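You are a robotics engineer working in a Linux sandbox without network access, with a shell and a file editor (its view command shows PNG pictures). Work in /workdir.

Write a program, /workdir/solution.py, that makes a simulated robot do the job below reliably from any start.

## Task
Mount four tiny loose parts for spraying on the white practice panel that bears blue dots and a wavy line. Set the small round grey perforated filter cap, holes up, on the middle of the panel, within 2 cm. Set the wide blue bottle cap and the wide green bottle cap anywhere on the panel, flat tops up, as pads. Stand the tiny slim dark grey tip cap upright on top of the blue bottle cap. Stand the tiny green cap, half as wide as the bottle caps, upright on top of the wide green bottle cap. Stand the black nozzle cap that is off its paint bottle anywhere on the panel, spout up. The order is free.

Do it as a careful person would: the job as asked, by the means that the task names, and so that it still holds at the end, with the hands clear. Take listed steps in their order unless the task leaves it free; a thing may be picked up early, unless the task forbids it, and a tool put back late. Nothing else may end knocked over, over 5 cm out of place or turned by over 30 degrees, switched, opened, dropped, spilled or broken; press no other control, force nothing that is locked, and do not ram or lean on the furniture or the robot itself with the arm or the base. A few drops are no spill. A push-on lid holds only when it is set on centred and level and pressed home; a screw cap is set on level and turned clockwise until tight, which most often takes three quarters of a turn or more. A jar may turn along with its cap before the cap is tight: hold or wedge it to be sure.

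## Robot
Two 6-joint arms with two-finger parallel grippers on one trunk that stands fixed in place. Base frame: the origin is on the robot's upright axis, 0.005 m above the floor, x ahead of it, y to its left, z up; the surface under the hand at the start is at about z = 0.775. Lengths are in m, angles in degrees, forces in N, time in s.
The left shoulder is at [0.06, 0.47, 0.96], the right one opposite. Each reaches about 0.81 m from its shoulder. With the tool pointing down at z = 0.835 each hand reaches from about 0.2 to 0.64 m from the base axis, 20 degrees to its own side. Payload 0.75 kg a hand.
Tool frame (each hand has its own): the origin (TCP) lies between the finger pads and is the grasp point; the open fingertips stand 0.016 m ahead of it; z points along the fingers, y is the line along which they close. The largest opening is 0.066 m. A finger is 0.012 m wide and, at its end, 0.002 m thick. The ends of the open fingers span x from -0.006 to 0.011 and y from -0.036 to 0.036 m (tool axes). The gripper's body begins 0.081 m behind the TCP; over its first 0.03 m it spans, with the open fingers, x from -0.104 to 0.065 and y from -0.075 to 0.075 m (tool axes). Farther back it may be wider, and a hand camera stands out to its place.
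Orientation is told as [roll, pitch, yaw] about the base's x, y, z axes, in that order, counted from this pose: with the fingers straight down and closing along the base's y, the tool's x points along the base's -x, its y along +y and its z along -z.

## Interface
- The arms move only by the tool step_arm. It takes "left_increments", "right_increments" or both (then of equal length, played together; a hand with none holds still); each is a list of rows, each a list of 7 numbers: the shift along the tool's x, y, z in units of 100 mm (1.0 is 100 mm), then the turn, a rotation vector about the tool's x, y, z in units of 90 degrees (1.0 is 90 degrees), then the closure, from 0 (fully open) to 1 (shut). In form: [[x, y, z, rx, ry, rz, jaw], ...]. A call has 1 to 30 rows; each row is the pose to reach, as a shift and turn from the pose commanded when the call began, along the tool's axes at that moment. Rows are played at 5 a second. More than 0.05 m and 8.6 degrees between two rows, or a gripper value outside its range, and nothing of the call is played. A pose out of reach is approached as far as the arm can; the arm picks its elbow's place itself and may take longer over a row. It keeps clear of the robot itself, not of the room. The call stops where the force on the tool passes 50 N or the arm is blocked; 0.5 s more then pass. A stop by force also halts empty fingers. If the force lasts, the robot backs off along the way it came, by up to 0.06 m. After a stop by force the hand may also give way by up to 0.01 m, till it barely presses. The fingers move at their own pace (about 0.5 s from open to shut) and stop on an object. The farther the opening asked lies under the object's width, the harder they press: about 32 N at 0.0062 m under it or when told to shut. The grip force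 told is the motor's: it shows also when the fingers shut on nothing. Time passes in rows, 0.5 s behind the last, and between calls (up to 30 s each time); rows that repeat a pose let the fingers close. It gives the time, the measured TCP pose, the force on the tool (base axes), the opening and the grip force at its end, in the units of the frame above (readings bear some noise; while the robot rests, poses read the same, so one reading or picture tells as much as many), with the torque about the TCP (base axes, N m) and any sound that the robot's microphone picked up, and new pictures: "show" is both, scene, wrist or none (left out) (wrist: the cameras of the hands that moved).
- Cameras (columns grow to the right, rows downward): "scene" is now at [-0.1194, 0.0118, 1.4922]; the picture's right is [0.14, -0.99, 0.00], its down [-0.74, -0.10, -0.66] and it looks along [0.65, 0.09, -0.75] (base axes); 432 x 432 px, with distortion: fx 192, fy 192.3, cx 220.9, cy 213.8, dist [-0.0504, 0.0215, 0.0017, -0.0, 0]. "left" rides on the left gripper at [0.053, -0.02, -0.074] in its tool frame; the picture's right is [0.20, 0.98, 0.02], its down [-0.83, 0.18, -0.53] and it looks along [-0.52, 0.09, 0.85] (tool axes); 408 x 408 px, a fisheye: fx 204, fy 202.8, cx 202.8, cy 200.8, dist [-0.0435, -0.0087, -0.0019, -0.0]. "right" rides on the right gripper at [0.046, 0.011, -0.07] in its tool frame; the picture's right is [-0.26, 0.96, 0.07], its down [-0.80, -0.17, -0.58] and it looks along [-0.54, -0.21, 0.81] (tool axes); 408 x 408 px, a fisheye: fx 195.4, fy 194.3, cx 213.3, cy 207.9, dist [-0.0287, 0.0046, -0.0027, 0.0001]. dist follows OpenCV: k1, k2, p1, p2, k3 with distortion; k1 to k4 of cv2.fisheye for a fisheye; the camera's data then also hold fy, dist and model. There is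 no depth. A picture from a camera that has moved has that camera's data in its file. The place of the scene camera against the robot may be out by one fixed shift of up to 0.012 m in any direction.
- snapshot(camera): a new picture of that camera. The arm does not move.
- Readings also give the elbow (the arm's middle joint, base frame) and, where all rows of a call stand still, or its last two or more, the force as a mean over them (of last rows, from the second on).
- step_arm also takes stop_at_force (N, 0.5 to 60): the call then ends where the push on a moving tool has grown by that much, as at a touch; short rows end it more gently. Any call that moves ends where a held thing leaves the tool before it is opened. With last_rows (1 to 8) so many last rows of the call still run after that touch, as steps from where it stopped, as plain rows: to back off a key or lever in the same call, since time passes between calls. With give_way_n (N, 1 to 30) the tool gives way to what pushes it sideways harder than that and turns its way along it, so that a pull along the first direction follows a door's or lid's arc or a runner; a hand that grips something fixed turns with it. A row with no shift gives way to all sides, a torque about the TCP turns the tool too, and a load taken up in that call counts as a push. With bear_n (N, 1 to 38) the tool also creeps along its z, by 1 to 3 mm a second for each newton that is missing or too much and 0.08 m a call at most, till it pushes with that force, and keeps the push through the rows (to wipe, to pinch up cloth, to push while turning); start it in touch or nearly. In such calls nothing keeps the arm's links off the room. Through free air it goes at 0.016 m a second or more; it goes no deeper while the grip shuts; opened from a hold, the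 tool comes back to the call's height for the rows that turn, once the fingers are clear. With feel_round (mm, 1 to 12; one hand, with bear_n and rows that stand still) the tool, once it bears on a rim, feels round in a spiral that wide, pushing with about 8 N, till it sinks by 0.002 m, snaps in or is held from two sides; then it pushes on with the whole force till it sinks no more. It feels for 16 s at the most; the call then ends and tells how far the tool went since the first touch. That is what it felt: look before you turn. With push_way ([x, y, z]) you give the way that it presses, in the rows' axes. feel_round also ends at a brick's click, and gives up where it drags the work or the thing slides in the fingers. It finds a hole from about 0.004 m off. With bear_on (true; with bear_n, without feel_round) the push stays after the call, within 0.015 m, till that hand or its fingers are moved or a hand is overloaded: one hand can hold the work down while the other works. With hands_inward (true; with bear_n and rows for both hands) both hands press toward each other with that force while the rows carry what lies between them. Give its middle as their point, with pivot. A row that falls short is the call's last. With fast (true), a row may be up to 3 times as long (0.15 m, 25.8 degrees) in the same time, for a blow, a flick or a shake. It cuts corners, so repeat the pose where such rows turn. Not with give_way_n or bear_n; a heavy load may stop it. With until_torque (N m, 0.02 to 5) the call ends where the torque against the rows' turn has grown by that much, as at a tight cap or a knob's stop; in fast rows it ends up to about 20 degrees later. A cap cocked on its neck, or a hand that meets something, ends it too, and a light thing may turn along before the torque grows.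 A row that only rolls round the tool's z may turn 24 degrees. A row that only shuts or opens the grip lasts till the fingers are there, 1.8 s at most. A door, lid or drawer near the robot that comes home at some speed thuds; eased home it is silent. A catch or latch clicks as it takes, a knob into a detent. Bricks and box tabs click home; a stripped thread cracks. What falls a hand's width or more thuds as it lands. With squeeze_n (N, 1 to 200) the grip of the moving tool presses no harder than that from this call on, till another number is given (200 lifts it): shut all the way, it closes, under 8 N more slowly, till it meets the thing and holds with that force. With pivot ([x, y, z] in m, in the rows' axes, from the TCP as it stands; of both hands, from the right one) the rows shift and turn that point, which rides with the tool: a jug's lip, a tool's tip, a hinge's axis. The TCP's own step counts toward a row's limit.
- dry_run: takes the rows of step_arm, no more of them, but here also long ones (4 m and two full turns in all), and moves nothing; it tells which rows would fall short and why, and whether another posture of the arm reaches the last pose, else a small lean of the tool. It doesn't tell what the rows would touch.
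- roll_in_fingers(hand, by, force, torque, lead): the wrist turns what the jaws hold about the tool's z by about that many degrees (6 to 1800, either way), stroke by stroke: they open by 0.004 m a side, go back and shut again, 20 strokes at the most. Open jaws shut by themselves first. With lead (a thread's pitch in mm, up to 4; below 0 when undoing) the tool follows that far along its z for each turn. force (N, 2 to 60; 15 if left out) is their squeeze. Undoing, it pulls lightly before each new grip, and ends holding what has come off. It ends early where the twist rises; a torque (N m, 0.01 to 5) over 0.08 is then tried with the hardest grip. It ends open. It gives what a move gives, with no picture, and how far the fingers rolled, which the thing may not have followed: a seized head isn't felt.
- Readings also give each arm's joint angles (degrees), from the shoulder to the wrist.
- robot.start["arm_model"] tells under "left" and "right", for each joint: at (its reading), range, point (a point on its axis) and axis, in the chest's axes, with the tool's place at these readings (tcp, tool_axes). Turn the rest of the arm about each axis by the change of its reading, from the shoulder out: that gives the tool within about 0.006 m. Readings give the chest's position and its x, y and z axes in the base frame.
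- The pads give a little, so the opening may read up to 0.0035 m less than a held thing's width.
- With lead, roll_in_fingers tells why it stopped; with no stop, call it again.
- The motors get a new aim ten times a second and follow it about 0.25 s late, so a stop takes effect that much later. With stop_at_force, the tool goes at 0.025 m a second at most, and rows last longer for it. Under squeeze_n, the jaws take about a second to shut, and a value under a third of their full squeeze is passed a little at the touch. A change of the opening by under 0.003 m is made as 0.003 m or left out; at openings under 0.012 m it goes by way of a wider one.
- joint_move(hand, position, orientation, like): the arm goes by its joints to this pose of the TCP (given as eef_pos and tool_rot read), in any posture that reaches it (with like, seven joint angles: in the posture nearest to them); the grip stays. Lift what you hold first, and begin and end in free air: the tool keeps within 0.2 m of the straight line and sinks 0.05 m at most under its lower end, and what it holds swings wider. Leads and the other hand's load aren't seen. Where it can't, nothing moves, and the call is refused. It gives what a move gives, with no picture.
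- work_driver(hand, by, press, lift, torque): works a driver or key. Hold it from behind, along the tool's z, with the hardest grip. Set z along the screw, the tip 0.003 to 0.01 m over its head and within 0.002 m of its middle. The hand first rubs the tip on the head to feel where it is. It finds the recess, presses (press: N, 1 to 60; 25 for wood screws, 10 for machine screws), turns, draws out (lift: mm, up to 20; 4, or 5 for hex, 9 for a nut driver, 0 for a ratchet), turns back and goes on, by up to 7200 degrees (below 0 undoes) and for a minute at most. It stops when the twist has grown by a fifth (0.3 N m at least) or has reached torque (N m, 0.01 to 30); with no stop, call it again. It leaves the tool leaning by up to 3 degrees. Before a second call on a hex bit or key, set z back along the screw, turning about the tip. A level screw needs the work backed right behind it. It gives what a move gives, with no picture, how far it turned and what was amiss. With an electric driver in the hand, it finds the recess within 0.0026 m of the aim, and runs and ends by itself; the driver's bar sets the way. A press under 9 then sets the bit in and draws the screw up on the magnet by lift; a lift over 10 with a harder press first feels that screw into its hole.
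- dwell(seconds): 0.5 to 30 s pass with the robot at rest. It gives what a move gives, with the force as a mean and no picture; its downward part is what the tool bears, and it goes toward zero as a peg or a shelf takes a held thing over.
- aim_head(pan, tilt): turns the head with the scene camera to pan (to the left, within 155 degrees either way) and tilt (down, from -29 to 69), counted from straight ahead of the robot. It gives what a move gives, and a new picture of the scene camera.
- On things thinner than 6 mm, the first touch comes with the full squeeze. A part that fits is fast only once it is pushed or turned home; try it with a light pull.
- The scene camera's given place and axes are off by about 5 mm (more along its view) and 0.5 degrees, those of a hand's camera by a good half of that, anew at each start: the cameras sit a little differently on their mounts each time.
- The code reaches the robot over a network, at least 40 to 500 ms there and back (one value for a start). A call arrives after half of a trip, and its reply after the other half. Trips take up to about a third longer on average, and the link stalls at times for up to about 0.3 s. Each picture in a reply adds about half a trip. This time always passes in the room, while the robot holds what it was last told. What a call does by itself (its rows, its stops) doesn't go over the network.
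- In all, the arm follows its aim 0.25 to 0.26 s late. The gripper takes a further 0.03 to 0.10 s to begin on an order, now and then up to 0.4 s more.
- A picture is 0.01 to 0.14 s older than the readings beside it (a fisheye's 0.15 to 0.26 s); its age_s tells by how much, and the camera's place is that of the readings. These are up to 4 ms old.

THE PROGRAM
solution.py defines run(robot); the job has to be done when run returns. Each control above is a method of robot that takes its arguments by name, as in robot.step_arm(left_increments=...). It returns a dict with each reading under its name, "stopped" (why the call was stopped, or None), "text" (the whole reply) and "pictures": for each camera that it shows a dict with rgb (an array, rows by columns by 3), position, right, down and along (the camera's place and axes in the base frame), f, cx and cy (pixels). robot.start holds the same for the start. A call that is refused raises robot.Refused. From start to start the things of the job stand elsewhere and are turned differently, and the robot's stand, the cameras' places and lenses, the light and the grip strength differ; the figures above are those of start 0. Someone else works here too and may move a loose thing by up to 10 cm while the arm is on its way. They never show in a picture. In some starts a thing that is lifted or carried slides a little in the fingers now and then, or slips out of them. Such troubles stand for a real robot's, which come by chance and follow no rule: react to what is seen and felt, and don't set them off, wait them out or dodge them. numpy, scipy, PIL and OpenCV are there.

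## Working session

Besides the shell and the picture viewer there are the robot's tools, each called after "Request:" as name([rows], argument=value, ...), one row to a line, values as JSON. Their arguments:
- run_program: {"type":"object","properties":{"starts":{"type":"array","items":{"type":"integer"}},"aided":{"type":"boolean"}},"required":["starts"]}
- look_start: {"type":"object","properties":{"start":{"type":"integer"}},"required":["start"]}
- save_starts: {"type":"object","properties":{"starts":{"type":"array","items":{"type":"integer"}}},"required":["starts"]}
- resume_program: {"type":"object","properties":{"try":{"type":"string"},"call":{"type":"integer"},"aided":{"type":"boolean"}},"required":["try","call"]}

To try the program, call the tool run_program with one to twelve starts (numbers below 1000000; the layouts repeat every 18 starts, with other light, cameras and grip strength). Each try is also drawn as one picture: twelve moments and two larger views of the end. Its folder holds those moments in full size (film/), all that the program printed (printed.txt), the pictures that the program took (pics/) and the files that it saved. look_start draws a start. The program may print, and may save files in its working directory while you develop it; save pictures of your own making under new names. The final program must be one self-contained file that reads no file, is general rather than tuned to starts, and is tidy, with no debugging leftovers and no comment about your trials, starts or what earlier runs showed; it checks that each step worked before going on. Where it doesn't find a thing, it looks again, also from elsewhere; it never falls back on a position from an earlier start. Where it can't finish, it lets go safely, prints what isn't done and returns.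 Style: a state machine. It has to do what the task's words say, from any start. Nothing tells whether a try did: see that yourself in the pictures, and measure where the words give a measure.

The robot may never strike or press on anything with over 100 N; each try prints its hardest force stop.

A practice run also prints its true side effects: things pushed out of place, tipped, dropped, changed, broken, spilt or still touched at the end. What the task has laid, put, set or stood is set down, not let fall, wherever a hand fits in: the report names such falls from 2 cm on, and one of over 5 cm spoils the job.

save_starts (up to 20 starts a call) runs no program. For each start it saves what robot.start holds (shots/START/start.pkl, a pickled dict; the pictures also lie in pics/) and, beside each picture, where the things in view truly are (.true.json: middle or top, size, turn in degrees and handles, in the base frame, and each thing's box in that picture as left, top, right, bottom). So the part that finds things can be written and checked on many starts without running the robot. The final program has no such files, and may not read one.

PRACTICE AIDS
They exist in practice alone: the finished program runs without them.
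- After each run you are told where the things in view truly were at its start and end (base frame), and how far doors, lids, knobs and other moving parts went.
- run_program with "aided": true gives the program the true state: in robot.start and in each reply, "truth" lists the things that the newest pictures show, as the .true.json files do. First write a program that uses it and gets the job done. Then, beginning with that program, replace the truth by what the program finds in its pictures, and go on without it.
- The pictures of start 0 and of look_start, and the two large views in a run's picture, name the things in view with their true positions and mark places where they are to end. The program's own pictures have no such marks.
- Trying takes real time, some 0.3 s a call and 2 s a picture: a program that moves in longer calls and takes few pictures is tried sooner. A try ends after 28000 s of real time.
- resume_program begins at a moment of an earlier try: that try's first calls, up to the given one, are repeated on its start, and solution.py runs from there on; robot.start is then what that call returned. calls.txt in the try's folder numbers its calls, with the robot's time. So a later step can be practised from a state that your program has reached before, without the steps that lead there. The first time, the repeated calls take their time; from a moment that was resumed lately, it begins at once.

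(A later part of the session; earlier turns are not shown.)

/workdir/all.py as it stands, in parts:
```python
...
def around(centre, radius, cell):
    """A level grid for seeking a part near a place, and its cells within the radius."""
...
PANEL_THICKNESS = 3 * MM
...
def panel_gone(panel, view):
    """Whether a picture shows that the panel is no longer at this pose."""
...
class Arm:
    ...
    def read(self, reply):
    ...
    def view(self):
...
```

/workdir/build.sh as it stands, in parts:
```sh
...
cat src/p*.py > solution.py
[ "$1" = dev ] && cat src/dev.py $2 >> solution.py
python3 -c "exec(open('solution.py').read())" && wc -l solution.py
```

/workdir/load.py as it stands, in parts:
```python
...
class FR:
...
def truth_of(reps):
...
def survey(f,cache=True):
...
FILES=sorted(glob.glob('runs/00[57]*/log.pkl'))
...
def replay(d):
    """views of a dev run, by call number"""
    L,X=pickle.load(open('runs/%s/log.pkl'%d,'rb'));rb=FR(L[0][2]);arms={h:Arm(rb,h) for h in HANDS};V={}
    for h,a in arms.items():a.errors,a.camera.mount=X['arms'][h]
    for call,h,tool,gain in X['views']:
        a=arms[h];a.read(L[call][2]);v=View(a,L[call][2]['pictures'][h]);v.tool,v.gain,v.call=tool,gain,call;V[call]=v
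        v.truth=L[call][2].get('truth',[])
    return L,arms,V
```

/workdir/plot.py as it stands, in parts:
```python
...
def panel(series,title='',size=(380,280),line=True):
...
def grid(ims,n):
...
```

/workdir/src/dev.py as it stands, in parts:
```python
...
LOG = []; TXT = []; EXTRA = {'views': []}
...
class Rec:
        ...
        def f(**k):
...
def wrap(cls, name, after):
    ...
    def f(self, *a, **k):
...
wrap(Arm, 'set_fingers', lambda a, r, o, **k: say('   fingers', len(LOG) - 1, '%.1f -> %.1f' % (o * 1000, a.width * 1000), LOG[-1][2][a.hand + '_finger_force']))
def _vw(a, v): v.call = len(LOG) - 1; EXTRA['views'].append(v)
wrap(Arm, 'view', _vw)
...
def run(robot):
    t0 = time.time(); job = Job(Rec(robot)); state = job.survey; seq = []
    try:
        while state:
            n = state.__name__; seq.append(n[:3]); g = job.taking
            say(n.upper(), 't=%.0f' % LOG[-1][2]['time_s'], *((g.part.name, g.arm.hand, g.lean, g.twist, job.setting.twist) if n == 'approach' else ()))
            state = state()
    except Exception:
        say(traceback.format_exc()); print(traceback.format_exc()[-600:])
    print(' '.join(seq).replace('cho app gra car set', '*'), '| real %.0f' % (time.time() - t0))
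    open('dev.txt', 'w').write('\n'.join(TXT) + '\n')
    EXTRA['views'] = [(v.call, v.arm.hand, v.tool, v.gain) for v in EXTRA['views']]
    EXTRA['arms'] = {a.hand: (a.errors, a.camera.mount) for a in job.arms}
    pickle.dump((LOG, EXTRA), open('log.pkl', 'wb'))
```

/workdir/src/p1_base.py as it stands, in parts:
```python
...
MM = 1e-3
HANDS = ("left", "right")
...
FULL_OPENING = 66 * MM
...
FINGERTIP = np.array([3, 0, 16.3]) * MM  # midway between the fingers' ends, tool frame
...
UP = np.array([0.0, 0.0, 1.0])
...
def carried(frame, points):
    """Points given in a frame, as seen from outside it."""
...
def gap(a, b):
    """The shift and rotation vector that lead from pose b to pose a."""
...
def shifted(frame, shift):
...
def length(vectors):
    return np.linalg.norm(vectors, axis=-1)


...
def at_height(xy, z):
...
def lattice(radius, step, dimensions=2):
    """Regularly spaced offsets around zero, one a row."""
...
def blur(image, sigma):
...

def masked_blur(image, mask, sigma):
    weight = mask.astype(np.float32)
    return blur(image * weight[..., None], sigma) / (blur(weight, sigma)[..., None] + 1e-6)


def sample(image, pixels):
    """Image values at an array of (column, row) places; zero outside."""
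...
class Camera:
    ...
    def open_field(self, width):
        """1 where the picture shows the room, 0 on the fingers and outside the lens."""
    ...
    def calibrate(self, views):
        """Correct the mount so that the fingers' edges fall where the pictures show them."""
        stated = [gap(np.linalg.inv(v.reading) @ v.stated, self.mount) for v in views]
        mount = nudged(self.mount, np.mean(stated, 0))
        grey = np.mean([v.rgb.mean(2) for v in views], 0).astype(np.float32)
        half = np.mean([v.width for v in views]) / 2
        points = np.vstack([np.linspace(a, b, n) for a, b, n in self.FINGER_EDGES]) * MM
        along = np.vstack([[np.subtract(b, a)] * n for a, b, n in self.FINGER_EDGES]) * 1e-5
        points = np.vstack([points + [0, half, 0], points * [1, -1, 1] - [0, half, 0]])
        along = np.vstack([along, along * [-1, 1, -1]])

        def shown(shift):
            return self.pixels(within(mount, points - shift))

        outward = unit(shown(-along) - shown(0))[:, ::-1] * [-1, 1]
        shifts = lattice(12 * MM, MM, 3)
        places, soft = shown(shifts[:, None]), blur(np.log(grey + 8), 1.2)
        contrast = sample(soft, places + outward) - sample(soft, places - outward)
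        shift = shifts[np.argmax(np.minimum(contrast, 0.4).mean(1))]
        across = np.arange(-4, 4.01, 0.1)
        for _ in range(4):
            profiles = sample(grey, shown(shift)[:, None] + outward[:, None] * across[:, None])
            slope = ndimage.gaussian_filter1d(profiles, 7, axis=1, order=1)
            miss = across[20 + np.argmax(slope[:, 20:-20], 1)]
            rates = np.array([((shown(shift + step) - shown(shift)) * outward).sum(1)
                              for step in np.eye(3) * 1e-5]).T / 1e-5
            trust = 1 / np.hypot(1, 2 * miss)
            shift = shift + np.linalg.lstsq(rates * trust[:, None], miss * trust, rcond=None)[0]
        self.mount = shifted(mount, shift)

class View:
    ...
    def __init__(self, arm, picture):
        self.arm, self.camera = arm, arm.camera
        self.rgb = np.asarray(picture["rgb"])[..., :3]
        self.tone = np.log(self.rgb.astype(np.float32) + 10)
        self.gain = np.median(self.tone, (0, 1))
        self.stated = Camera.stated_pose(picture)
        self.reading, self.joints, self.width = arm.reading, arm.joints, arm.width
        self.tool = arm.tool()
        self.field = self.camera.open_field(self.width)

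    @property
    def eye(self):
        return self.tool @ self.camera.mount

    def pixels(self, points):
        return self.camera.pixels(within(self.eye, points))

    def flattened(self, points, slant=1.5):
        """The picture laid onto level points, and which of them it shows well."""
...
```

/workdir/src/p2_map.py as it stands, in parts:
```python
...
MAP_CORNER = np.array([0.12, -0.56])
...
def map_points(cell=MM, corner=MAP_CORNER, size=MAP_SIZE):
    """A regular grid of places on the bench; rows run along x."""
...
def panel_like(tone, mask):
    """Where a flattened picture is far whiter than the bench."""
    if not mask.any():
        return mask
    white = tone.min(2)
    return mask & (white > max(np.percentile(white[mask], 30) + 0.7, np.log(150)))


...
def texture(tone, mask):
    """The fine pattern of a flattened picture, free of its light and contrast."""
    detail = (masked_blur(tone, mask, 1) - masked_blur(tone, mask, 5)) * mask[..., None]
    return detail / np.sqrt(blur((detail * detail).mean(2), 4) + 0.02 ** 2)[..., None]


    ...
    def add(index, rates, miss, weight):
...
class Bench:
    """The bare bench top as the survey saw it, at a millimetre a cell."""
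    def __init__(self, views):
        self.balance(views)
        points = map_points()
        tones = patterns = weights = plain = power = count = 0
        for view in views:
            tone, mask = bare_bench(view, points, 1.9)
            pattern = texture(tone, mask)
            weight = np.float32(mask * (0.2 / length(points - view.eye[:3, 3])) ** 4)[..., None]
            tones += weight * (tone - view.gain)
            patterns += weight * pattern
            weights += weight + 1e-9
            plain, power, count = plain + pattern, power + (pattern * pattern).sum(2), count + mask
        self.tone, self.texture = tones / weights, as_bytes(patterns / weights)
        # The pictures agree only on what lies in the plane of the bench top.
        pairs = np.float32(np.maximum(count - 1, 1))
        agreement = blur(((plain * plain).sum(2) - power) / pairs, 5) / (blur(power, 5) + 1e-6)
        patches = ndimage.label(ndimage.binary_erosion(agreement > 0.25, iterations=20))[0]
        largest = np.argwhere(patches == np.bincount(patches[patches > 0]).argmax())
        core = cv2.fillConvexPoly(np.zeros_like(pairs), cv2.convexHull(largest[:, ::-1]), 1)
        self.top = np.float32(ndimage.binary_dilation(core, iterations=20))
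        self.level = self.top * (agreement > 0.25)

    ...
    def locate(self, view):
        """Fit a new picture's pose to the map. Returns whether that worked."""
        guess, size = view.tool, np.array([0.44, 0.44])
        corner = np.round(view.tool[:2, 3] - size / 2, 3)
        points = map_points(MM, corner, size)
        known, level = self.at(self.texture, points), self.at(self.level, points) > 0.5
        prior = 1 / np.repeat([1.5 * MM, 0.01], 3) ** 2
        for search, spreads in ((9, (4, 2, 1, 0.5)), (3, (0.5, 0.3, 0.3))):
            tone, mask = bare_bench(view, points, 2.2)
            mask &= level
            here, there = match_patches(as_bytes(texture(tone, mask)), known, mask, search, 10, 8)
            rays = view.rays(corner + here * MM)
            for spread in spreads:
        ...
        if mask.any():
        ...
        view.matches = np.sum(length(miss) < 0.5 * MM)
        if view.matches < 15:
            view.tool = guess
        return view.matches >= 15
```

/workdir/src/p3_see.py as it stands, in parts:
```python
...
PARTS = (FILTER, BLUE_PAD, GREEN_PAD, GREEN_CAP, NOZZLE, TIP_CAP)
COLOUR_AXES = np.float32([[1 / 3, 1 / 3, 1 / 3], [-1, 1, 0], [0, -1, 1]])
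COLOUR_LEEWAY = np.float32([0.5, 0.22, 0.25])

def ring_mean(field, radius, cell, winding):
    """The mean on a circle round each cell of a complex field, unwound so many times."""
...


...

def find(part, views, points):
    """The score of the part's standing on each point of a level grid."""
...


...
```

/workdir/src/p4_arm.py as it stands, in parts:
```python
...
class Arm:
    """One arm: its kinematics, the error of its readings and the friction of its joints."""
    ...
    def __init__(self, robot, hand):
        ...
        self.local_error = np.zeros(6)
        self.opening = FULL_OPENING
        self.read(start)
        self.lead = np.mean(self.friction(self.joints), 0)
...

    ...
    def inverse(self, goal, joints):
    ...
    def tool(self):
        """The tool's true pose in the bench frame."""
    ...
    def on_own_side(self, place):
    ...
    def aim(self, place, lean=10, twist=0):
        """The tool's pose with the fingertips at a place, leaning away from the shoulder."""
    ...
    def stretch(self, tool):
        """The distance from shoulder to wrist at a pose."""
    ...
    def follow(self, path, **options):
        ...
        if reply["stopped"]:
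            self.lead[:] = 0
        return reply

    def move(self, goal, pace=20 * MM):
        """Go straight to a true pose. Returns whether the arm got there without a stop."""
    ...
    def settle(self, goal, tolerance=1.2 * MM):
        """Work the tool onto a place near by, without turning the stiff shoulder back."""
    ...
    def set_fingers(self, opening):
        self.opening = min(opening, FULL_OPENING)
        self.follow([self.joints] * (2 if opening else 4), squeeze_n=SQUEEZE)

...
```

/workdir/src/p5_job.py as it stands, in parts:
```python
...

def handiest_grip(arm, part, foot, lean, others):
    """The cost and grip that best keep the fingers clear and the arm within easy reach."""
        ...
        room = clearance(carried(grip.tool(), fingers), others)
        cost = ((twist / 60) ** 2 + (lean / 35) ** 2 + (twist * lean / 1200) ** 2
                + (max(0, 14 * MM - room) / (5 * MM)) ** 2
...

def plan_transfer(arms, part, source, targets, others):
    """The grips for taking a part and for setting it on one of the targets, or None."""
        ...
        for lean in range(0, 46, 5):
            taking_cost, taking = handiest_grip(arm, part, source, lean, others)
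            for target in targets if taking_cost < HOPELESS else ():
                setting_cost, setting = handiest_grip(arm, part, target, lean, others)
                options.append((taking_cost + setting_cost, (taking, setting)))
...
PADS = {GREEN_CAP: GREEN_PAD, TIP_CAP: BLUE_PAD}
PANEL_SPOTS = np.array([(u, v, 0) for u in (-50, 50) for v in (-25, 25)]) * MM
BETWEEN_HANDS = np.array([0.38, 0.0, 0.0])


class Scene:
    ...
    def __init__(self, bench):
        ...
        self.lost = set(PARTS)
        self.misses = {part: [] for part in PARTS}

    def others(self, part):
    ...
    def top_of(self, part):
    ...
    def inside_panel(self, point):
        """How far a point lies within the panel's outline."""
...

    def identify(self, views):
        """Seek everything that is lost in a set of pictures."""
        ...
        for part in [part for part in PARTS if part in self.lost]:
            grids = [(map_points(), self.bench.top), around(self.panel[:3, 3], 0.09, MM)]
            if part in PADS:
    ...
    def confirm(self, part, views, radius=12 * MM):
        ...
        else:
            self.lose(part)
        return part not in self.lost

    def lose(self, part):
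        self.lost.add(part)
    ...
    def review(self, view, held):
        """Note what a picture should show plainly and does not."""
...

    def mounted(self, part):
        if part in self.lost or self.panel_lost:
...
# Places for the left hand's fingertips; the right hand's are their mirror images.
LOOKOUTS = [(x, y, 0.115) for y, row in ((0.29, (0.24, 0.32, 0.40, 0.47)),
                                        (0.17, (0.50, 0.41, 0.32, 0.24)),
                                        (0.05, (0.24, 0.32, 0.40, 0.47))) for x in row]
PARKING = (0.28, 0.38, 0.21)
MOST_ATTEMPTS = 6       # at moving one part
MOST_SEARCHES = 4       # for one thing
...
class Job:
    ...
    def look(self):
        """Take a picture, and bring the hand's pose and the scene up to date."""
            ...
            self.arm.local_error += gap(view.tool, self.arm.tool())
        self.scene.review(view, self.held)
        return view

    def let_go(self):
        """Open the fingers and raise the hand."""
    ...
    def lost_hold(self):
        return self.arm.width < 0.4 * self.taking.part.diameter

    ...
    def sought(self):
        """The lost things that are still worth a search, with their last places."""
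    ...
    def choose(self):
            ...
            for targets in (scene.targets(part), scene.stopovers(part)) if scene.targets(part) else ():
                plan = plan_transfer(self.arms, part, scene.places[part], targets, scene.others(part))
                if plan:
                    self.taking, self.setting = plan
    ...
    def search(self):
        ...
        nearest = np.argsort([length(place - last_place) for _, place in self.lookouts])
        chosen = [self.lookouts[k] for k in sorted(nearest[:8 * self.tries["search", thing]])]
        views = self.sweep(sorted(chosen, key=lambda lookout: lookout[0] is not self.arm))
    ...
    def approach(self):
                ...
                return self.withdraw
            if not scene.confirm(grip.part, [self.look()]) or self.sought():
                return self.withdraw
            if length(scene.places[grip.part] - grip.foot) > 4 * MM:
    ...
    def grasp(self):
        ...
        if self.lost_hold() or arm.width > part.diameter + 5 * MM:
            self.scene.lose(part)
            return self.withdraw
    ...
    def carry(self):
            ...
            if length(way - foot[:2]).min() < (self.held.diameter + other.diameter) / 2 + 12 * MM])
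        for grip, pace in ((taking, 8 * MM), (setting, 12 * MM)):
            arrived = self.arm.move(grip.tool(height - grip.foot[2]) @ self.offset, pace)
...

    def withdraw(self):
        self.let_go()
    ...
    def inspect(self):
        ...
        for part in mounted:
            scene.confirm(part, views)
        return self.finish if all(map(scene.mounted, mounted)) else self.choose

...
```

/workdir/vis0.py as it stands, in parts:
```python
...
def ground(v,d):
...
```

View /workdir/v/a.png

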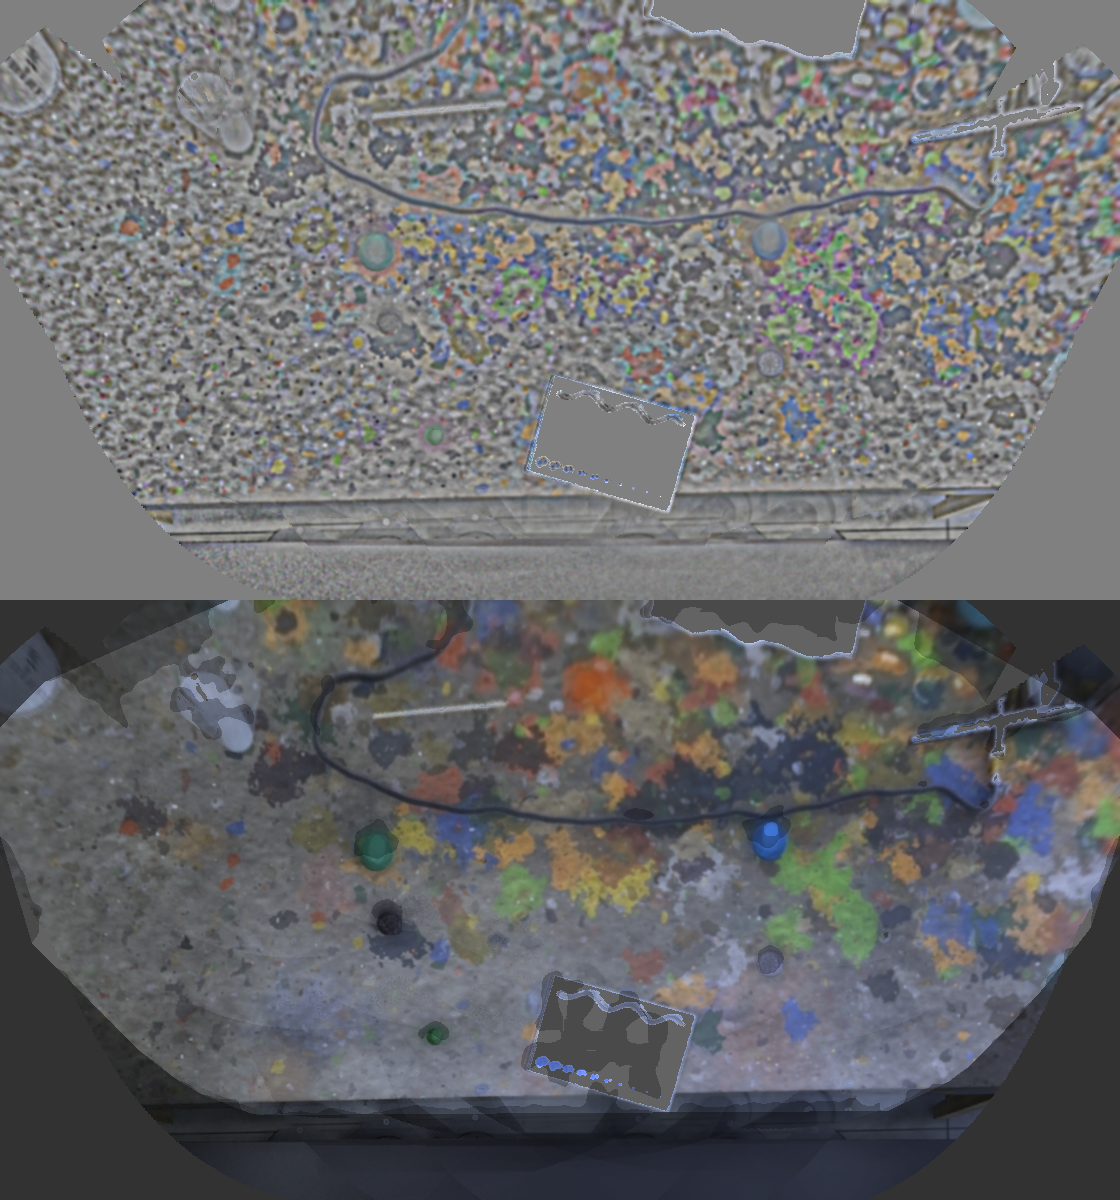

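```bash
cd /workdir && python3 - <<'EOF'
s=open('src/p1_base.py').read()
s=s.replace('''def masked_blur(''','''def grey(image):
    return (image[..., 0] + image[..., 1] + image[..., 2]) / 3


def masked_blur(''')
s=s.replace('''    return np.linalg.norm(vectors, axis=-1)''','''    return np.sqrt(np.einsum("...i,...i", vectors, vectors))''')
s=s.replace("grey = np.mean([v.rgb.mean(2) for v in views], 0).astype(np.float32)","usual = grey(np.mean([v.rgb for v in views], 0, dtype=np.float32))").replace("np.log(grey + 8)","np.log(usual + 8)").replace("sample(grey, shown","sample(usual, shown")
open('src/p1_base.py','w').write(s)
s=open('src/p2_map.py').read()
s=s.replace("(detail * detail).mean(2)","grey(detail ** 2)").replace("(pattern * pattern).sum(2)","grey(pattern ** 2)").replace("((plain * plain).sum(2) - power)","(grey(plain ** 2) - power)")
s=s.replace("white = tone.min(2)","white = np.minimum.reduce(cv2.split(tone))")
open('src/p2_map.py','w').write(s)
s=open('src/p3_see.py').read()
i=s.index('def ring_mean');j=s.index('def find(')
s=s[:i]+'''def ring_mean(field, radius, cell, winding=0):
    """The mean on a circle round each cell; a complex field is unwound so many times."""
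    offsets = lattice(radius + 2 * cell, cell) @ [1, 1j]
    weights = np.exp(-2 * ((abs(offsets) - radius) / cell) ** 2)
    kernel = np.exp(1j * winding * np.angle(offsets)) * weights / weights.sum()
    kernel = kernel.reshape(round(len(kernel) ** 0.5), -1)
    return sum(cv2.filter2D(np.float32(side(field)), -1, np.float32(side(kernel)))
               for side in ((np.real, np.imag) if winding else (np.real,)))


def likeness(part, view, points, cell):
    """How much a picture shows the part standing on each point of a grid, and how surely."""
    score, sure = 0, 0
    for index, (radius, height, edge, light) in enumerate(part.rims):
        tone, mask = view.flattened(points + height * MM * UP, 1.4)
        along_x, along_y = np.gradient(blur(tone, 0.5 * MM / cell), cell / MM, axis=(0, 1))
        slopes = (along_x + 1j * along_y) * mask[..., None]
        if edge:
            lines = grey(slopes ** 2) / (blur(grey(abs(slopes) ** 2), MM / cell) + 0.04 ** 2)
            score += edge * ring_mean(lines, radius * MM, cell, 2)
        if light:
            shading = grey(slopes) / np.hypot(abs(grey(slopes)), 0.05)
            score -= light * ring_mean(shading, radius * MM, cell, 1)
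        sure += ring_mean(mask, radius * MM, cell) / len(part.rims)
        if index == 0:
            total, shown = (ring_mean(layer, 0.65 * radius * MM, cell)
                            for layer in ((tone - view.gain) * mask[..., None], mask))
            colour = total / (shown[..., None] + 1e-3) @ COLOUR_AXES.T
            score -= shown * np.clip(length((colour - part.colour) / COLOUR_LEEWAY) - 1, 0, 1)
    return score, sure


'''+s[j:]
open('src/p3_see.py','w').write(s)
EOF
rm -f v/*_be.pkl
cat >> load.py <<'EOF'
def slim(V):
    for v in V:
        v.arm.robot=None
    return V
EOF
cat > c3.py <<'EOF'
# survey sets -> v/sv_<name>.pkl : (views, bench.top, truth xy by part name)
from load import *
import os
k=int(sys.argv[1])
KEY=dict(zip(('filter','blue','green','small','nozzle','tip'),PARTS))
D=[f[5:-8] for f in FILES]+['013_start%d'%s for s in (1,3,7,8,10,19,20)]+['011_start2']
for d in D[k::2]:
    if d[:3]<'008':
        log,arms,V,T=survey('runs/%s/log.pkl'%d)
    else:
        L,arms,V=replay(d);V=[v for c,v in V.items()][:24];T=truth_of([L[v.call][2] for v in V])
    B=Bench(V);P=map_points();out={}
    t0=time.time()
    for n in ('tip','filter','small'):
        per=[]
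        for v in V:
            near=abs(P-v.eye[:3,3])<1.3*v.eye[2,3];w=np.ix_(near[:,0,0],near[0,:,1])
            s,su=likeness(KEY[n],v,P[w],MM);tone,m=v.flattened(P[w],1.9)
            gl=grey(masked_blur(tone-v.gain-B.tone[w],m,8))
            per.append((w,np.float16(s),np.float16(su),np.float16(.2/length(P[w]-v.eye[:3,3])),np.float16(gl)))
        out[n]=per
    pickle.dump((out,B.top,{n:np.array(t['centre'][:2]) for n,t in T.items()}),open('v/sc_%s.pkl'%d,'wb'));print(d,time.time()-t0)
EOF
(python3 c3.py 0 > o0 2>&1 & python3 c3.py 1 > o1 2>&1; wait); tail -3 o0 o1
```

```text
tail: option used in invalid context -- 3
```

```bash
cd /workdir; cat o0 o1; ls -la v/sc_* | wc -l; pgrep -a python
```

```text
005_start0 16.029425859451294
007_start19 12.140668630599976
007_start21 14.866910934448242
007_start23 13.623916149139404
007_start25 13.181804895401001
007_start27 12.153326034545898
007_start29 13.099608659744263
013_start1 17.646116733551025
013_start7 19.786027669906616
013_start10 19.49781608581543
013_start20 20.192044734954834
005_start16 14.668530464172363
007_start20 14.419156312942505
007_start22 14.217188358306885
007_start24 14.647663593292236
007_start26 14.139535665512085
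007_start28 13.174753427505493
007_start31 11.751883268356323
013_start3 19.894402265548706
013_start8 19.703414916992188
013_start19 17.70663070678711
Traceback (most recent call last):
  File "/workdir/c3.py", line 11, in <module>
    L,arms,V=replay(d);V=[v for c,v in V.items()][:24];T=truth_of([L[v.call][2] for v in V])
             ~~~~~~^^^
  File "/workdir/load.py", line 54, in replay
    L,X=pickle.load(open('runs/%s/log.pkl'%d,'rb'));rb=FR(L[0][2]);arms={h:Arm(rb,h) for h in HANDS};V={}
    ^^^
ValueError: too many values to unpack (expected 2)
21
```

```bash
cd /workdir
cat > c4.py <<'EOF'
from load import *
P=map_points();R={}
for f in sorted(glob.glob('v/sc_*.pkl')):
    out,top,T=pickle.load(open(f,'rb'));o=f[5:-4].ljust(12)
    for n,per in out.items():
        if n not in T:continue
        d=length(P[...,:2]-T[n])
        for m in ('mean','clip','rms','glare','g+clip'):
            S,W=np.zeros((2,)+P.shape[:2],np.float32)
            for w,s,su,sh,gl in per:
                w=np.s_[w[0][0,0]:w[0][-1,0]+1,w[1][0,0]:w[1][0,-1]+1]
                s,su,sh,gl=map(np.float32,(s,su,sh,gl));sh=sh*sh
                if m[0]=='g':sh=sh/(1+(np.maximum(gl,0)/.15)**2)
                if 'clip' in m:s=np.maximum(s,0)
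                if m=='rms':s=np.maximum(s,0)**2/np.maximum(su,.5)
                S[w]+=sh*s;W[w]+=sh*su
            S=S/np.maximum(W+.2,1)*top
            if m=='rms':S=np.sqrt(S)
            a,b=S[d<.009].max(),S[d>.014].max();R.setdefault((n,m),[]).append((a,b))
            if n=='tip':o+=' | %s %.2f %.2f'%(m,a,b)
    print(o)
for k,v in R.items():
    v=np.array(v);print(k,'true',np.sort(v[:,0])[:4],'false',np.sort(v[:,1])[-4:],'margin',np.sort(v[:,0]-v[:,1])[:5])
EOF
python3 c4.py
```

```text
005_start0   | mean 0.78 0.36 | clip 0.78 0.36 | rms 0.83 0.45 | glare 0.79 0.36 | g+clip 0.79 0.36
005_start16  | mean -0.00 0.41 | clip 0.00 0.41 | rms 0.00 0.45 | glare -0.00 0.41 | g+clip 0.00 0.41
007_start19  | mean 0.69 0.46 | clip 0.69 0.46 | rms 0.73 0.52 | glare 0.66 0.46 | g+clip 0.66 0.46
007_start20  | mean 0.48 0.47 | clip 0.48 0.47 | rms 0.53 0.54 | glare 0.50 0.48 | g+clip 0.50 0.48
007_start21  | mean 0.72 0.36 | clip 0.72 0.36 | rms 0.77 0.48 | glare 0.71 0.36 | g+clip 0.71 0.36
007_start22  | mean 0.61 0.35 | clip 0.61 0.35 | rms 0.67 0.42 | glare 0.65 0.35 | g+clip 0.65 0.35
007_start23  | mean 0.71 0.32 | clip 0.71 0.32 | rms 0.78 0.39 | glare 0.70 0.33 | g+clip 0.70 0.33
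007_start24  | mean 0.62 0.35 | clip 0.62 0.35 | rms 0.66 0.40 | glare 0.63 0.35 | g+clip 0.63 0.35
007_start25  | mean 0.85 0.44 | clip 0.85 0.44 | rms 0.92 0.53 | glare 0.87 0.45 | g+clip 0.87 0.45
007_start26  | mean 0.58 0.39 | clip 0.58 0.39 | rms 0.64 0.47 | glare 0.60 0.39 | g+clip 0.60 0.39
007_start27  | mean 0.76 0.48 | clip 0.76 0.49 | rms 0.82 0.59 | glare 0.76 0.49 | g+clip 0.76 0.50
007_start28  | mean 0.85 0.42 | clip 0.85 0.42 | rms 0.89 0.46 | glare 0.85 0.42 | g+clip 0.85 0.42
007_start29  | mean 0.76 0.45 | clip 0.76 0.45 | rms 0.79 0.49 | glare 0.76 0.45 | g+clip 0.76 0.45
007_start31  | mean 0.66 0.41 | clip 0.66 0.41 | rms 0.71 0.48 | glare 0.66 0.41 | g+clip 0.66 0.41
013_start1   | mean 0.48 0.38 | clip 0.48 0.38 | rms 0.56 0.50 | glare 0.54 0.38 | g+clip 0.54 0.40
013_start10  | mean 0.44 0.37 | clip 0.45 0.37 | rms 0.58 0.44 | glare 0.51 0.37 | g+clip 0.53 0.37
013_start19  | mean 0.65 0.43 | clip 0.65 0.43 | rms 0.69 0.47 | glare 0.65 0.43 | g+clip 0.65 0.43
013_start20  | mean 0.47 0.33 | clip 0.47 0.33 | rms 0.53 0.43 | glare 0.48 0.33 | g+clip 0.48 0.33
013_start3   | mean 0.62 0.34 | clip 0.62 0.34 | rms 0.67 0.44 | glare 0.62 0.31 | g+clip 0.62 0.31
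013_start7   | mean 0.76 0.33 | clip 0.76 0.33 | rms 0.80 0.43 | glare 0.76 0.33 | g+clip 0.76 0.33
013_start8   | mean 0.63 0.37 | clip 0.63 0.38 | rms 0.71 0.48 | glare 0.68 0.37 | g+clip 0.69 0.38
('tip', 'mean') true [-0.    0.44  0.47  0.48] false [0.45 0.46 0.47 0.48] margin [-0.41  0.01  0.07  0.1   0.15]
('tip', 'clip') true [0.   0.45 0.47 0.48] false [0.45 0.46 0.47 0.49] margin [-0.41  0.01  0.08  0.1   0.15]
('tip', 'rms') true [0.   0.53 0.53 0.56] false [0.52 0.53 0.54 0.59] margin [-0.45 -0.    0.06  0.1   0.14]
('tip', 'glare') true [-0.    0.48  0.5   0.51] false [0.45 0.46 0.48 0.49] margin [-0.41  0.02  0.14  0.14  0.16]
('tip', 'g+clip') true [0.   0.48 0.5  0.53] false [0.45 0.46 0.48 0.5 ] margin [-0.41  0.02  0.14  0.14  0.16]
('filter', 'mean') true [0.52 0.61 0.64 0.65] false [0.25 0.26 0.26 0.27] margin [0.32 0.37 0.41 0.45 0.47]
('filter', 'clip') true [0.52 0.61 0.64 0.65] false [0.25 0.26 0.26 0.27] margin [0.32 0.37 0.41 0.45 0.47]
('filter', 'rms') true [0.55 0.64 0.67 0.69] false [0.3  0.3  0.33 0.34] margin [0.33 0.34 0.38 0.41 0.44]
('filter', 'glare') true [0.53 0.61 0.64 0.66] false [0.25 0.25 0.26 0.27] margin [0.32 0.38 0.41 0.45 0.46]
('filter', 'g+clip') true [0.53 0.61 0.64 0.66] false [0.25 0.25 0.26 0.27] margin [0.32 0.38 0.41 0.45 0.46]
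('small', 'mean') true [0.59 0.61 0.61 0.62] false [0.25 0.27 0.3  0.31] margin [0.31 0.41 0.42 0.46 0.49]
('small', 'clip') true [0.6  0.62 0.63 0.64] false [0.25 0.27 0.3  0.31] margin [0.32 0.41 0.44 0.46 0.49]
('small', 'rms') true [0.67 0.67 0.68 0.7 ] false [0.29 0.32 0.33 0.33] margin [0.38 0.38 0.4  0.43 0.46]
('small', 'glare') true [0.67 0.67 0.69 0.71] false [0.24 0.27 0.3  0.3 ] margin [0.39 0.42 0.48 0.52 0.53]
('small', 'g+clip') true [0.67 0.67 0.69 0.71] false [0.24 0.27 0.3  0.3 ] margin [0.39 0.42 0.48 0.52 0.53]
```

```bash
cd /workdir && cat > c5.py <<'EOF'
from load import *
ims=[]
for f in sorted(glob.glob('v/sc_*.pkl')):
    out,top,T=pickle.load(open(f,'rb'))
    im=np.dstack([top*120]*3).astype(np.uint8)
    for n,p in T.items():
        u=((p-MAP_CORNER)/MM).astype(int);cv2.circle(im,(int(u[1]),int(u[0])),12,(255,0,0) if n=='tip' else (0,255,0),-1)
    im=cv2.resize(im[::-1,::-1],None,fx=.25,fy=.25,interpolation=cv2.INTER_AREA);cv2.putText(im,f[5:-4],(2,14),0,.5,(255,255,0));ims.append(im)
    if '16' in f:print(T)
cv2.imwrite('v/a.png',grid(ims,5)[...,::-1])
EOF
python3 c5.py
```

```text
{'filter': array([ 0.48, -0.17]), 'panel': array([ 0.35, -0.14]), 'blue': array([ 0.49, -0.25]), 'green': array([0.48, 0.16]), 'tip': array([ 0.28, -0.36]), 'small': array([0.27, 0.09]), 'nozzle': array([0.4 , 0.15])}
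```

View /workdir/v/a.png

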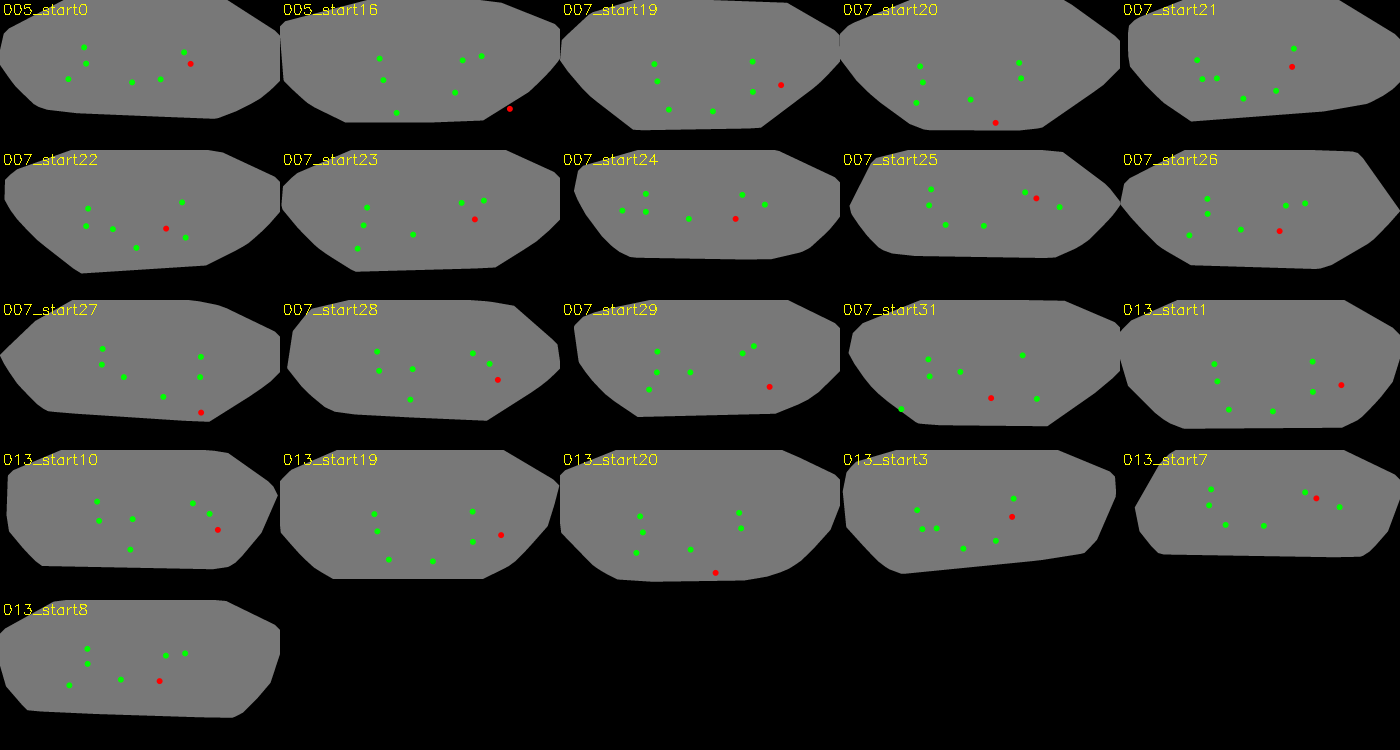

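```bash
cd /workdir && cat > c6.py <<'EOF'
import json,glob,numpy as np
R={}
for s in range(58):
    fs=glob.glob('shots/%d/pics/*scene*.true.json'%s)+glob.glob('shots/%d/*scene*.true.json'%s)
    if not fs:continue
    J=json.load(open(fs[0]));J=J if isinstance(J,list) else J.get('things',J)
    for t in J:
        c=t['centre']
        if c[0]<.66 and abs(c[1])<.62 and c[2]>.75:R.setdefault(t['name'],[]).append((s,*c[:2],t['foot_top_z'][1]-t['foot_top_z'][0],*t['size'][:2]))
for n,v in R.items():
    v=np.array(v);print(n.ljust(28),len(v),'x %.2f..%.2f y %.2f..%.2f h %.3f size %.3f %.3f'%(v[:,1].min(),v[:,1].max(),v[:,2].min(),v[:,2].max(),v[:,3].max(),v[:,4].max(),v[:,5].max()), [(int(a[0]),round(float(a[1]),2),round(float(a[2]),2)) for a in v[np.argsort(v[:,1])[:3]]])
EOF
python3 c6.py
```

```text
Traceback (most recent call last):
  File "/workdir/c6.py", line 9, in <module>
    if c[0]<.66 and abs(c[1])<.62 and c[2]>.75:R.setdefault(t['name'],[]).append((s,*c[:2],t['foot_top_z'][1]-t['foot_top_z'][0],*t['size'][:2]))
                                                                                           ~^^^^^^^^^^^^^^
KeyError: 'foot_top_z'
```

```bash
cd /workdir && sed -i "s/t\['foot_top_z'\]\[1\]-t\['foot_top_z'\]\[0\]/t['size'][2]/; s/and c\[2\]>.75:/and c[2]>.75 and 'size' in t:/" c6.py && python3 c6.py
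```

```text
filter cap                   58 x 0.32..0.52 y -0.33..-0.06 h 0.008 size 0.024 0.024 [(13, 0.32, -0.23), (31, 0.32, -0.23), (49, 0.32, -0.23)]
practice panel               58 x 0.27..0.44 y -0.14..0.08 h 0.003 size 0.150 0.100 [(1, 0.27, -0.05), (19, 0.27, -0.05), (55, 0.27, -0.05)]
bottle cap                   116 x 0.45..0.56 y -0.25..0.25 h 0.016 size 0.034 0.034 [(2, 0.45, 0.24), (20, 0.45, 0.24), (56, 0.45, 0.24)]
small tip cap                54 x 0.23..0.53 y -0.36..-0.04 h 0.020 size 0.011 0.011 [(2, 0.23, -0.06), (38, 0.23, -0.06), (20, 0.23, -0.06)]
spare green cap              58 x 0.27..0.48 y 0.04..0.31 h 0.013 size 0.017 0.017 [(16, 0.27, 0.09), (34, 0.27, 0.09), (52, 0.27, 0.09)]
nozzle cap                   58 x 0.39..0.50 y 0.15..0.23 h 0.033 size 0.024 0.024 [(2, 0.39, 0.23), (20, 0.39, 0.23), (56, 0.39, 0.23)]
mixing cup                   25 x 0.58..0.66 y 0.30..0.41 h 0.040 size 0.042 0.040 [(22, 0.58, 0.4), (40, 0.58, 0.4), (55, 0.58, 0.32)]
used cotton swab             31 x 0.60..0.66 y 0.09..0.20 h 0.005 size 0.155 0.005 [(2, 0.6, 0.17), (38, 0.6, 0.17), (19, 0.61, 0.11)]
airbrush                     15 x 0.56..0.64 y -0.48..-0.38 h 0.089 size 0.118 0.025 [(2, 0.56, -0.38), (20, 0.56, -0.38), (19, 0.57, -0.45)]
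kitchen roll                 16 x 0.46..0.54 y 0.44..0.57 h 0.238 size 0.121 0.121 [(3, 0.46, 0.55), (21, 0.46, 0.55), (57, 0.46, 0.55)]
measuring jug                6 x 0.60..0.66 y 0.41..0.53 h 0.116 size 0.139 0.096 [(3, 0.6, 0.53), (39, 0.6, 0.53), (34, 0.61, 0.41)]
detail brush                 2 x 0.65..0.65 y -0.46..-0.46 h 0.007 size 0.115 0.006 [(19, 0.65, -0.46), (37, 0.65, -0.46)]
```

```bash
cd /workdir && python3 - <<'EOF'
s=open('src/p4_arm.py').read()
s=s.replace('''        self.opening = FULL_OPENING
        self.read(start)''','''        self.opening, self.dropped = FULL_OPENING, False
        self.read(start)''')
s=s.replace('''            self.lead[:] = 0
''','''            self.lead[:] = 0
            self.dropped |= "left the tool" in reply["stopped"]
''')
s=s.replace('''        self.opening = min(opening, FULL_OPENING)
''','''        self.opening, self.dropped = min(opening, FULL_OPENING), False
''')
open('src/p4_arm.py','w').write(s)

s=open('src/p2_map.py').read()
s=s.replace('''        if view.matches < 15:
            view.tool = guess
        return view.matches >= 15
''','''        if not view.located:
            view.tool = guess
        return view.located
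''')
open('src/p2_map.py','w').write(s)
s=open('src/p1_base.py').read()
s=s.replace('''        self.field = self.camera.open_field(self.width)

''','''        self.field = self.camera.open_field(self.width)
        self.matches = 0    # patches that agree with the map

    @property
    def located(self):
        return self.matches >= 15

''')
open('src/p1_base.py','w').write(s)

s=open('src/p5_job.py').read()
s=s.replace('def handiest_grip(arm, part, foot, lean, others):','def handiest_grip(arm, part, foot, lean, usual_twist, others):')
s=s.replace('cost = ((twist / 60) ** 2 +','cost = (((twist - usual_twist) / 60) ** 2 +')
s=s.replace('def plan_transfer(arms, part, source, targets, others):','def plan_transfer(arms, part, source, targets, twist, others):')
s=s.replace('source, lean, others)','source, lean, twist, others)').replace('target, lean, others)','target, lean, twist, others)')
s=s.replace('''        self.misses = {part: [] for part in PARTS}
''','''        self.leads = {part: [] for part in PARTS}   # other places that look nearly as likely
''')
i=s.index('            grids = [(map_points()');j=s.index('    def mounted(')
s=s[:i]+'''            grids = [(map_points(), 0.75 + 0.25 * self.bench.top), around(self.panel[:3, 3], 0.09, MM)]
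            if part in PADS:
                grids += [around(self.top_of(pad), pad.diameter / 2, MM) for pad in PADS.values()]
            scores = np.concatenate([(find(part, views, points) * weight).ravel() for points, weight in grids])
            points = np.concatenate([points.reshape(-1, 3) for points, _ in grids])
            least = max(scores.max() - 0.1, FAINT)
            while scores.max() > least and len(self.leads[part]) < 3:
                foot = points[scores.argmax()]
                self.leads[part].append(foot if foot[2] > PANEL_THICKNESS else self.ground(foot))
                scores[length(points[:, :2] - foot[:2]) < part.diameter] = 0
            self.lose(part)

    def confirm(self, part, views, least=PLAIN, radius=12 * MM):
        """Measure a part's place. Returns whether it stands near where it was thought to."""
        points, near = around(self.places[part], radius, MM / 2)
        scores = find(part, views, points) * near
        if scores.max() > least:
            self.leads[part] = [points.reshape(-1, 3)[scores.argmax()]]
        self.lose(part)
        return scores.max() > least

    def lose(self, part):
        """Give up a part's place for the next lead; with no lead, the part is lost."""
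        if self.leads[part]:
            self.places[part] = self.leads[part].pop(0)
            self.lost.discard(part)
        else:
            self.lost.add(part)

'''.replace('self.lose(','self.follow_lead(').replace('def lose(','def follow_lead(')+s[j:]
s=s.replace('self.scene.lose(part)','self.scene.lost.add(part)')
s=s.replace('''    def identify(self, views):''','''    def ground(self, point):
        """The place on the panel or the bench under a point."""
        return at_height(point, PANEL_THICKNESS * (self.inside_panel(point) > 0))

    def identify(self, views):''')
s=s.replace('''BETWEEN_HANDS = np.array([0.38, 0.0, 0.0])
''','''BETWEEN_HANDS = np.array([0.38, 0.0, 0.0])
FAINT, PLAIN = 0.35, 0.5    # the least score of a part seen from afar, and from close by
''')
s=s.replace('''for y, row in ((0.29, (0.24, 0.32, 0.40, 0.47)),
''','''for y, row in ((0.38, (0.33, 0.26)),
                                        (0.29, (0.24, 0.32, 0.40, 0.47)),
''')
s=s.replace('MOST_ATTEMPTS = 6       #','MOST_ATTEMPTS = 12      #')
s=s.replace('''        self.scene.review(view, self.held)
''','''        self.scene.panel_lost |= panel_gone(self.scene.panel, view)
''')
s=s.replace("return self.arm.width < 0.4 * self.taking.part.diameter","return self.arm.dropped or self.arm.width < 0.4 * self.taking.part.diameter")
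s=s.replace('''                plan = plan_transfer(self.arms, part, scene.places[part], targets, scene.others(part))
''','''                twist = (0, 0, 45, -45)[self.tries["move", part] % 4]
                plan = plan_transfer(self.arms, part, scene.places[part], targets, twist, scene.others(part))
''')
s=s.replace("nearest[:8 * self.tries","nearest[:10 * self.tries")
s=s.replace('''            if not scene.confirm(grip.part, [self.look()]) or self.sought():
''','''            view = self.look()
            if not (view.located and scene.confirm(grip.part, [view])) or scene.panel_lost:
''')
i=s.index('        for grip, pace in ((taking, 8 * MM)');j=s.index('    def withdraw(')
s=s[:i]+'''        going_back = setting is taking
        for grip, pace in ((taking, 8 * MM), (setting, 12 * MM)):
            arrived = self.arm.move(grip.tool(height - grip.foot[2]) @ self.offset, pace)
            if self.lost_hold():
                return self.recover
            if not (arrived or going_back):
                return self.take_back
        view, pad = self.look(), PADS.get(self.held)
        if going_back:
            return self.set_down
        if pad and setting.foot[2] > PANEL_THICKNESS:
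            if not scene.confirm(pad, [view], FAINT):
                return self.take_back
            setting.foot = scene.top_of(pad)
        return self.take_back if scene.panel_lost else self.set_down

    def take_back(self):
        self.setting = self.taking
        return self.carry

    def set_down(self):
        """Lower the part until it stands, let go, and see where it is."""
        arm, part, goal = self.arm, self.held, self.setting.tool() @ self.offset
        if arm.move(goal, 5 * MM):
            arm.settle(shifted(arm.tool(), min(gap(goal, arm.tool())[2], 0) * UP))
        if self.lost_hold():
            return self.recover
        self.scene.places[part] = self.setting.foot
        self.let_go()
        self.scene.confirm(part, [self.look()])
        return self.choose

    def recover(self):
        """The part has left the fingers: see where it fell."""
        part = self.held
        self.scene.places[part] = self.scene.ground(carried(self.arm.tool(), FINGERTIP))
        self.let_go()
        self.scene.confirm(part, [self.look()], radius=40 * MM)
        return self.choose

'''+s[j:]
s=s.replace("scene.confirm(part, views)\n","scene.confirm(part, views, FAINT)\n")
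open('src/p5_job.py','w').write(s)
s=open('src/dev.py').read()
s=s.replace("def _vw(a, v): v.call = len(LOG) - 1; EXTRA['views'].append(v)","""VIEWS = {}
def _vw(a, v): v.call = len(LOG) - 1
def _keep(v): VIEWS[v.call] = (v.call, v.arm.hand, v.tool, v.gain)
wrap(Bench, 'locate', lambda b, r, v: _keep(v))
wrap(Bench, 'balance', lambda b, r, vs: [_keep(v) for v in vs]) if False else None
wrap(Bench, '__init__', lambda b, r, vs: [_keep(v) for v in vs])""").replace("wrap(Bench, 'balance', lambda b, r, vs: [_keep(v) for v in vs]) if False else None\n","")
s=s.replace("[(v.call, v.arm.hand, v.tool, v.gain) for v in EXTRA['views']]","[VIEWS[k] for k in sorted(VIEWS)]")
s=s.replace("'| real %.0f' % (time.time() - t0))","'| real %.0f cpu %.0f MB %d' % (time.time() - t0, time.process_time(), __import__('resource').getrusage(0).ru_maxrss // 1024))")
open('src/dev.py','w').write(s)
EOF
./build.sh dev; cat > c7.py <<'EOF'
from load import *
st=pickle.load(open('shots/0/start.pkl','rb'))
for h in HANDS:
    a=Arm(FR(st),h);print(np.degrees(a.limits).T)
    for p in LOOKOUTS[:3]+[PARKING]:
        g=a.aim(a.on_own_side(p));q=a.inverse(shifted(g,.78*UP),a.joints);print(p,a.stretch(g),np.degrees(q))
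EOF
python3 c7.py
```

```text
1130 solution.py
[[-175. -104.    2. -175. -105. -175.]
 [ 175.   70.  178.  175.  126.  175.]]
(0.33, 0.38, 0.115) 0.29079335456716326 [ 18.41 -12.25 133.87  -0.    48.42  -0.03]
(0.26, 0.38, 0.115) 0.23700147634232807 [ 24.2  -25.7  145.19  -0.    50.56  -0.03]
(0.24, 0.29, 0.115) 0.2653575961079284 [ 45.   -18.15 139.29  -0.    48.91  -0.03]
(0.28, 0.38, 0.21) 0.31707372627285485 [ 22.23 -28.94 128.12  -0.    70.87  -0.03]
[[-175. -104.    2. -175. -105. -175.]
 [ 175.   70.  178.  175.  126.  175.]]
(0.33, 0.38, 0.115) 0.29084367845123543 [ 18.48 -12.23 133.85  -0.    48.43  -0.05]
(0.26, 0.38, 0.115) 0.23707611690291217 [ 24.29 -25.67 145.16  -0.    50.56  -0.05]
(0.24, 0.29, 0.115) 0.2655356007205233 [ 45.05 -18.1  139.24  -0.    48.91  -0.05]
(0.28, 0.38, 0.21) 0.31712638553828426 [ 22.31 -28.92 128.11  -0.    70.87  -0.05]
```

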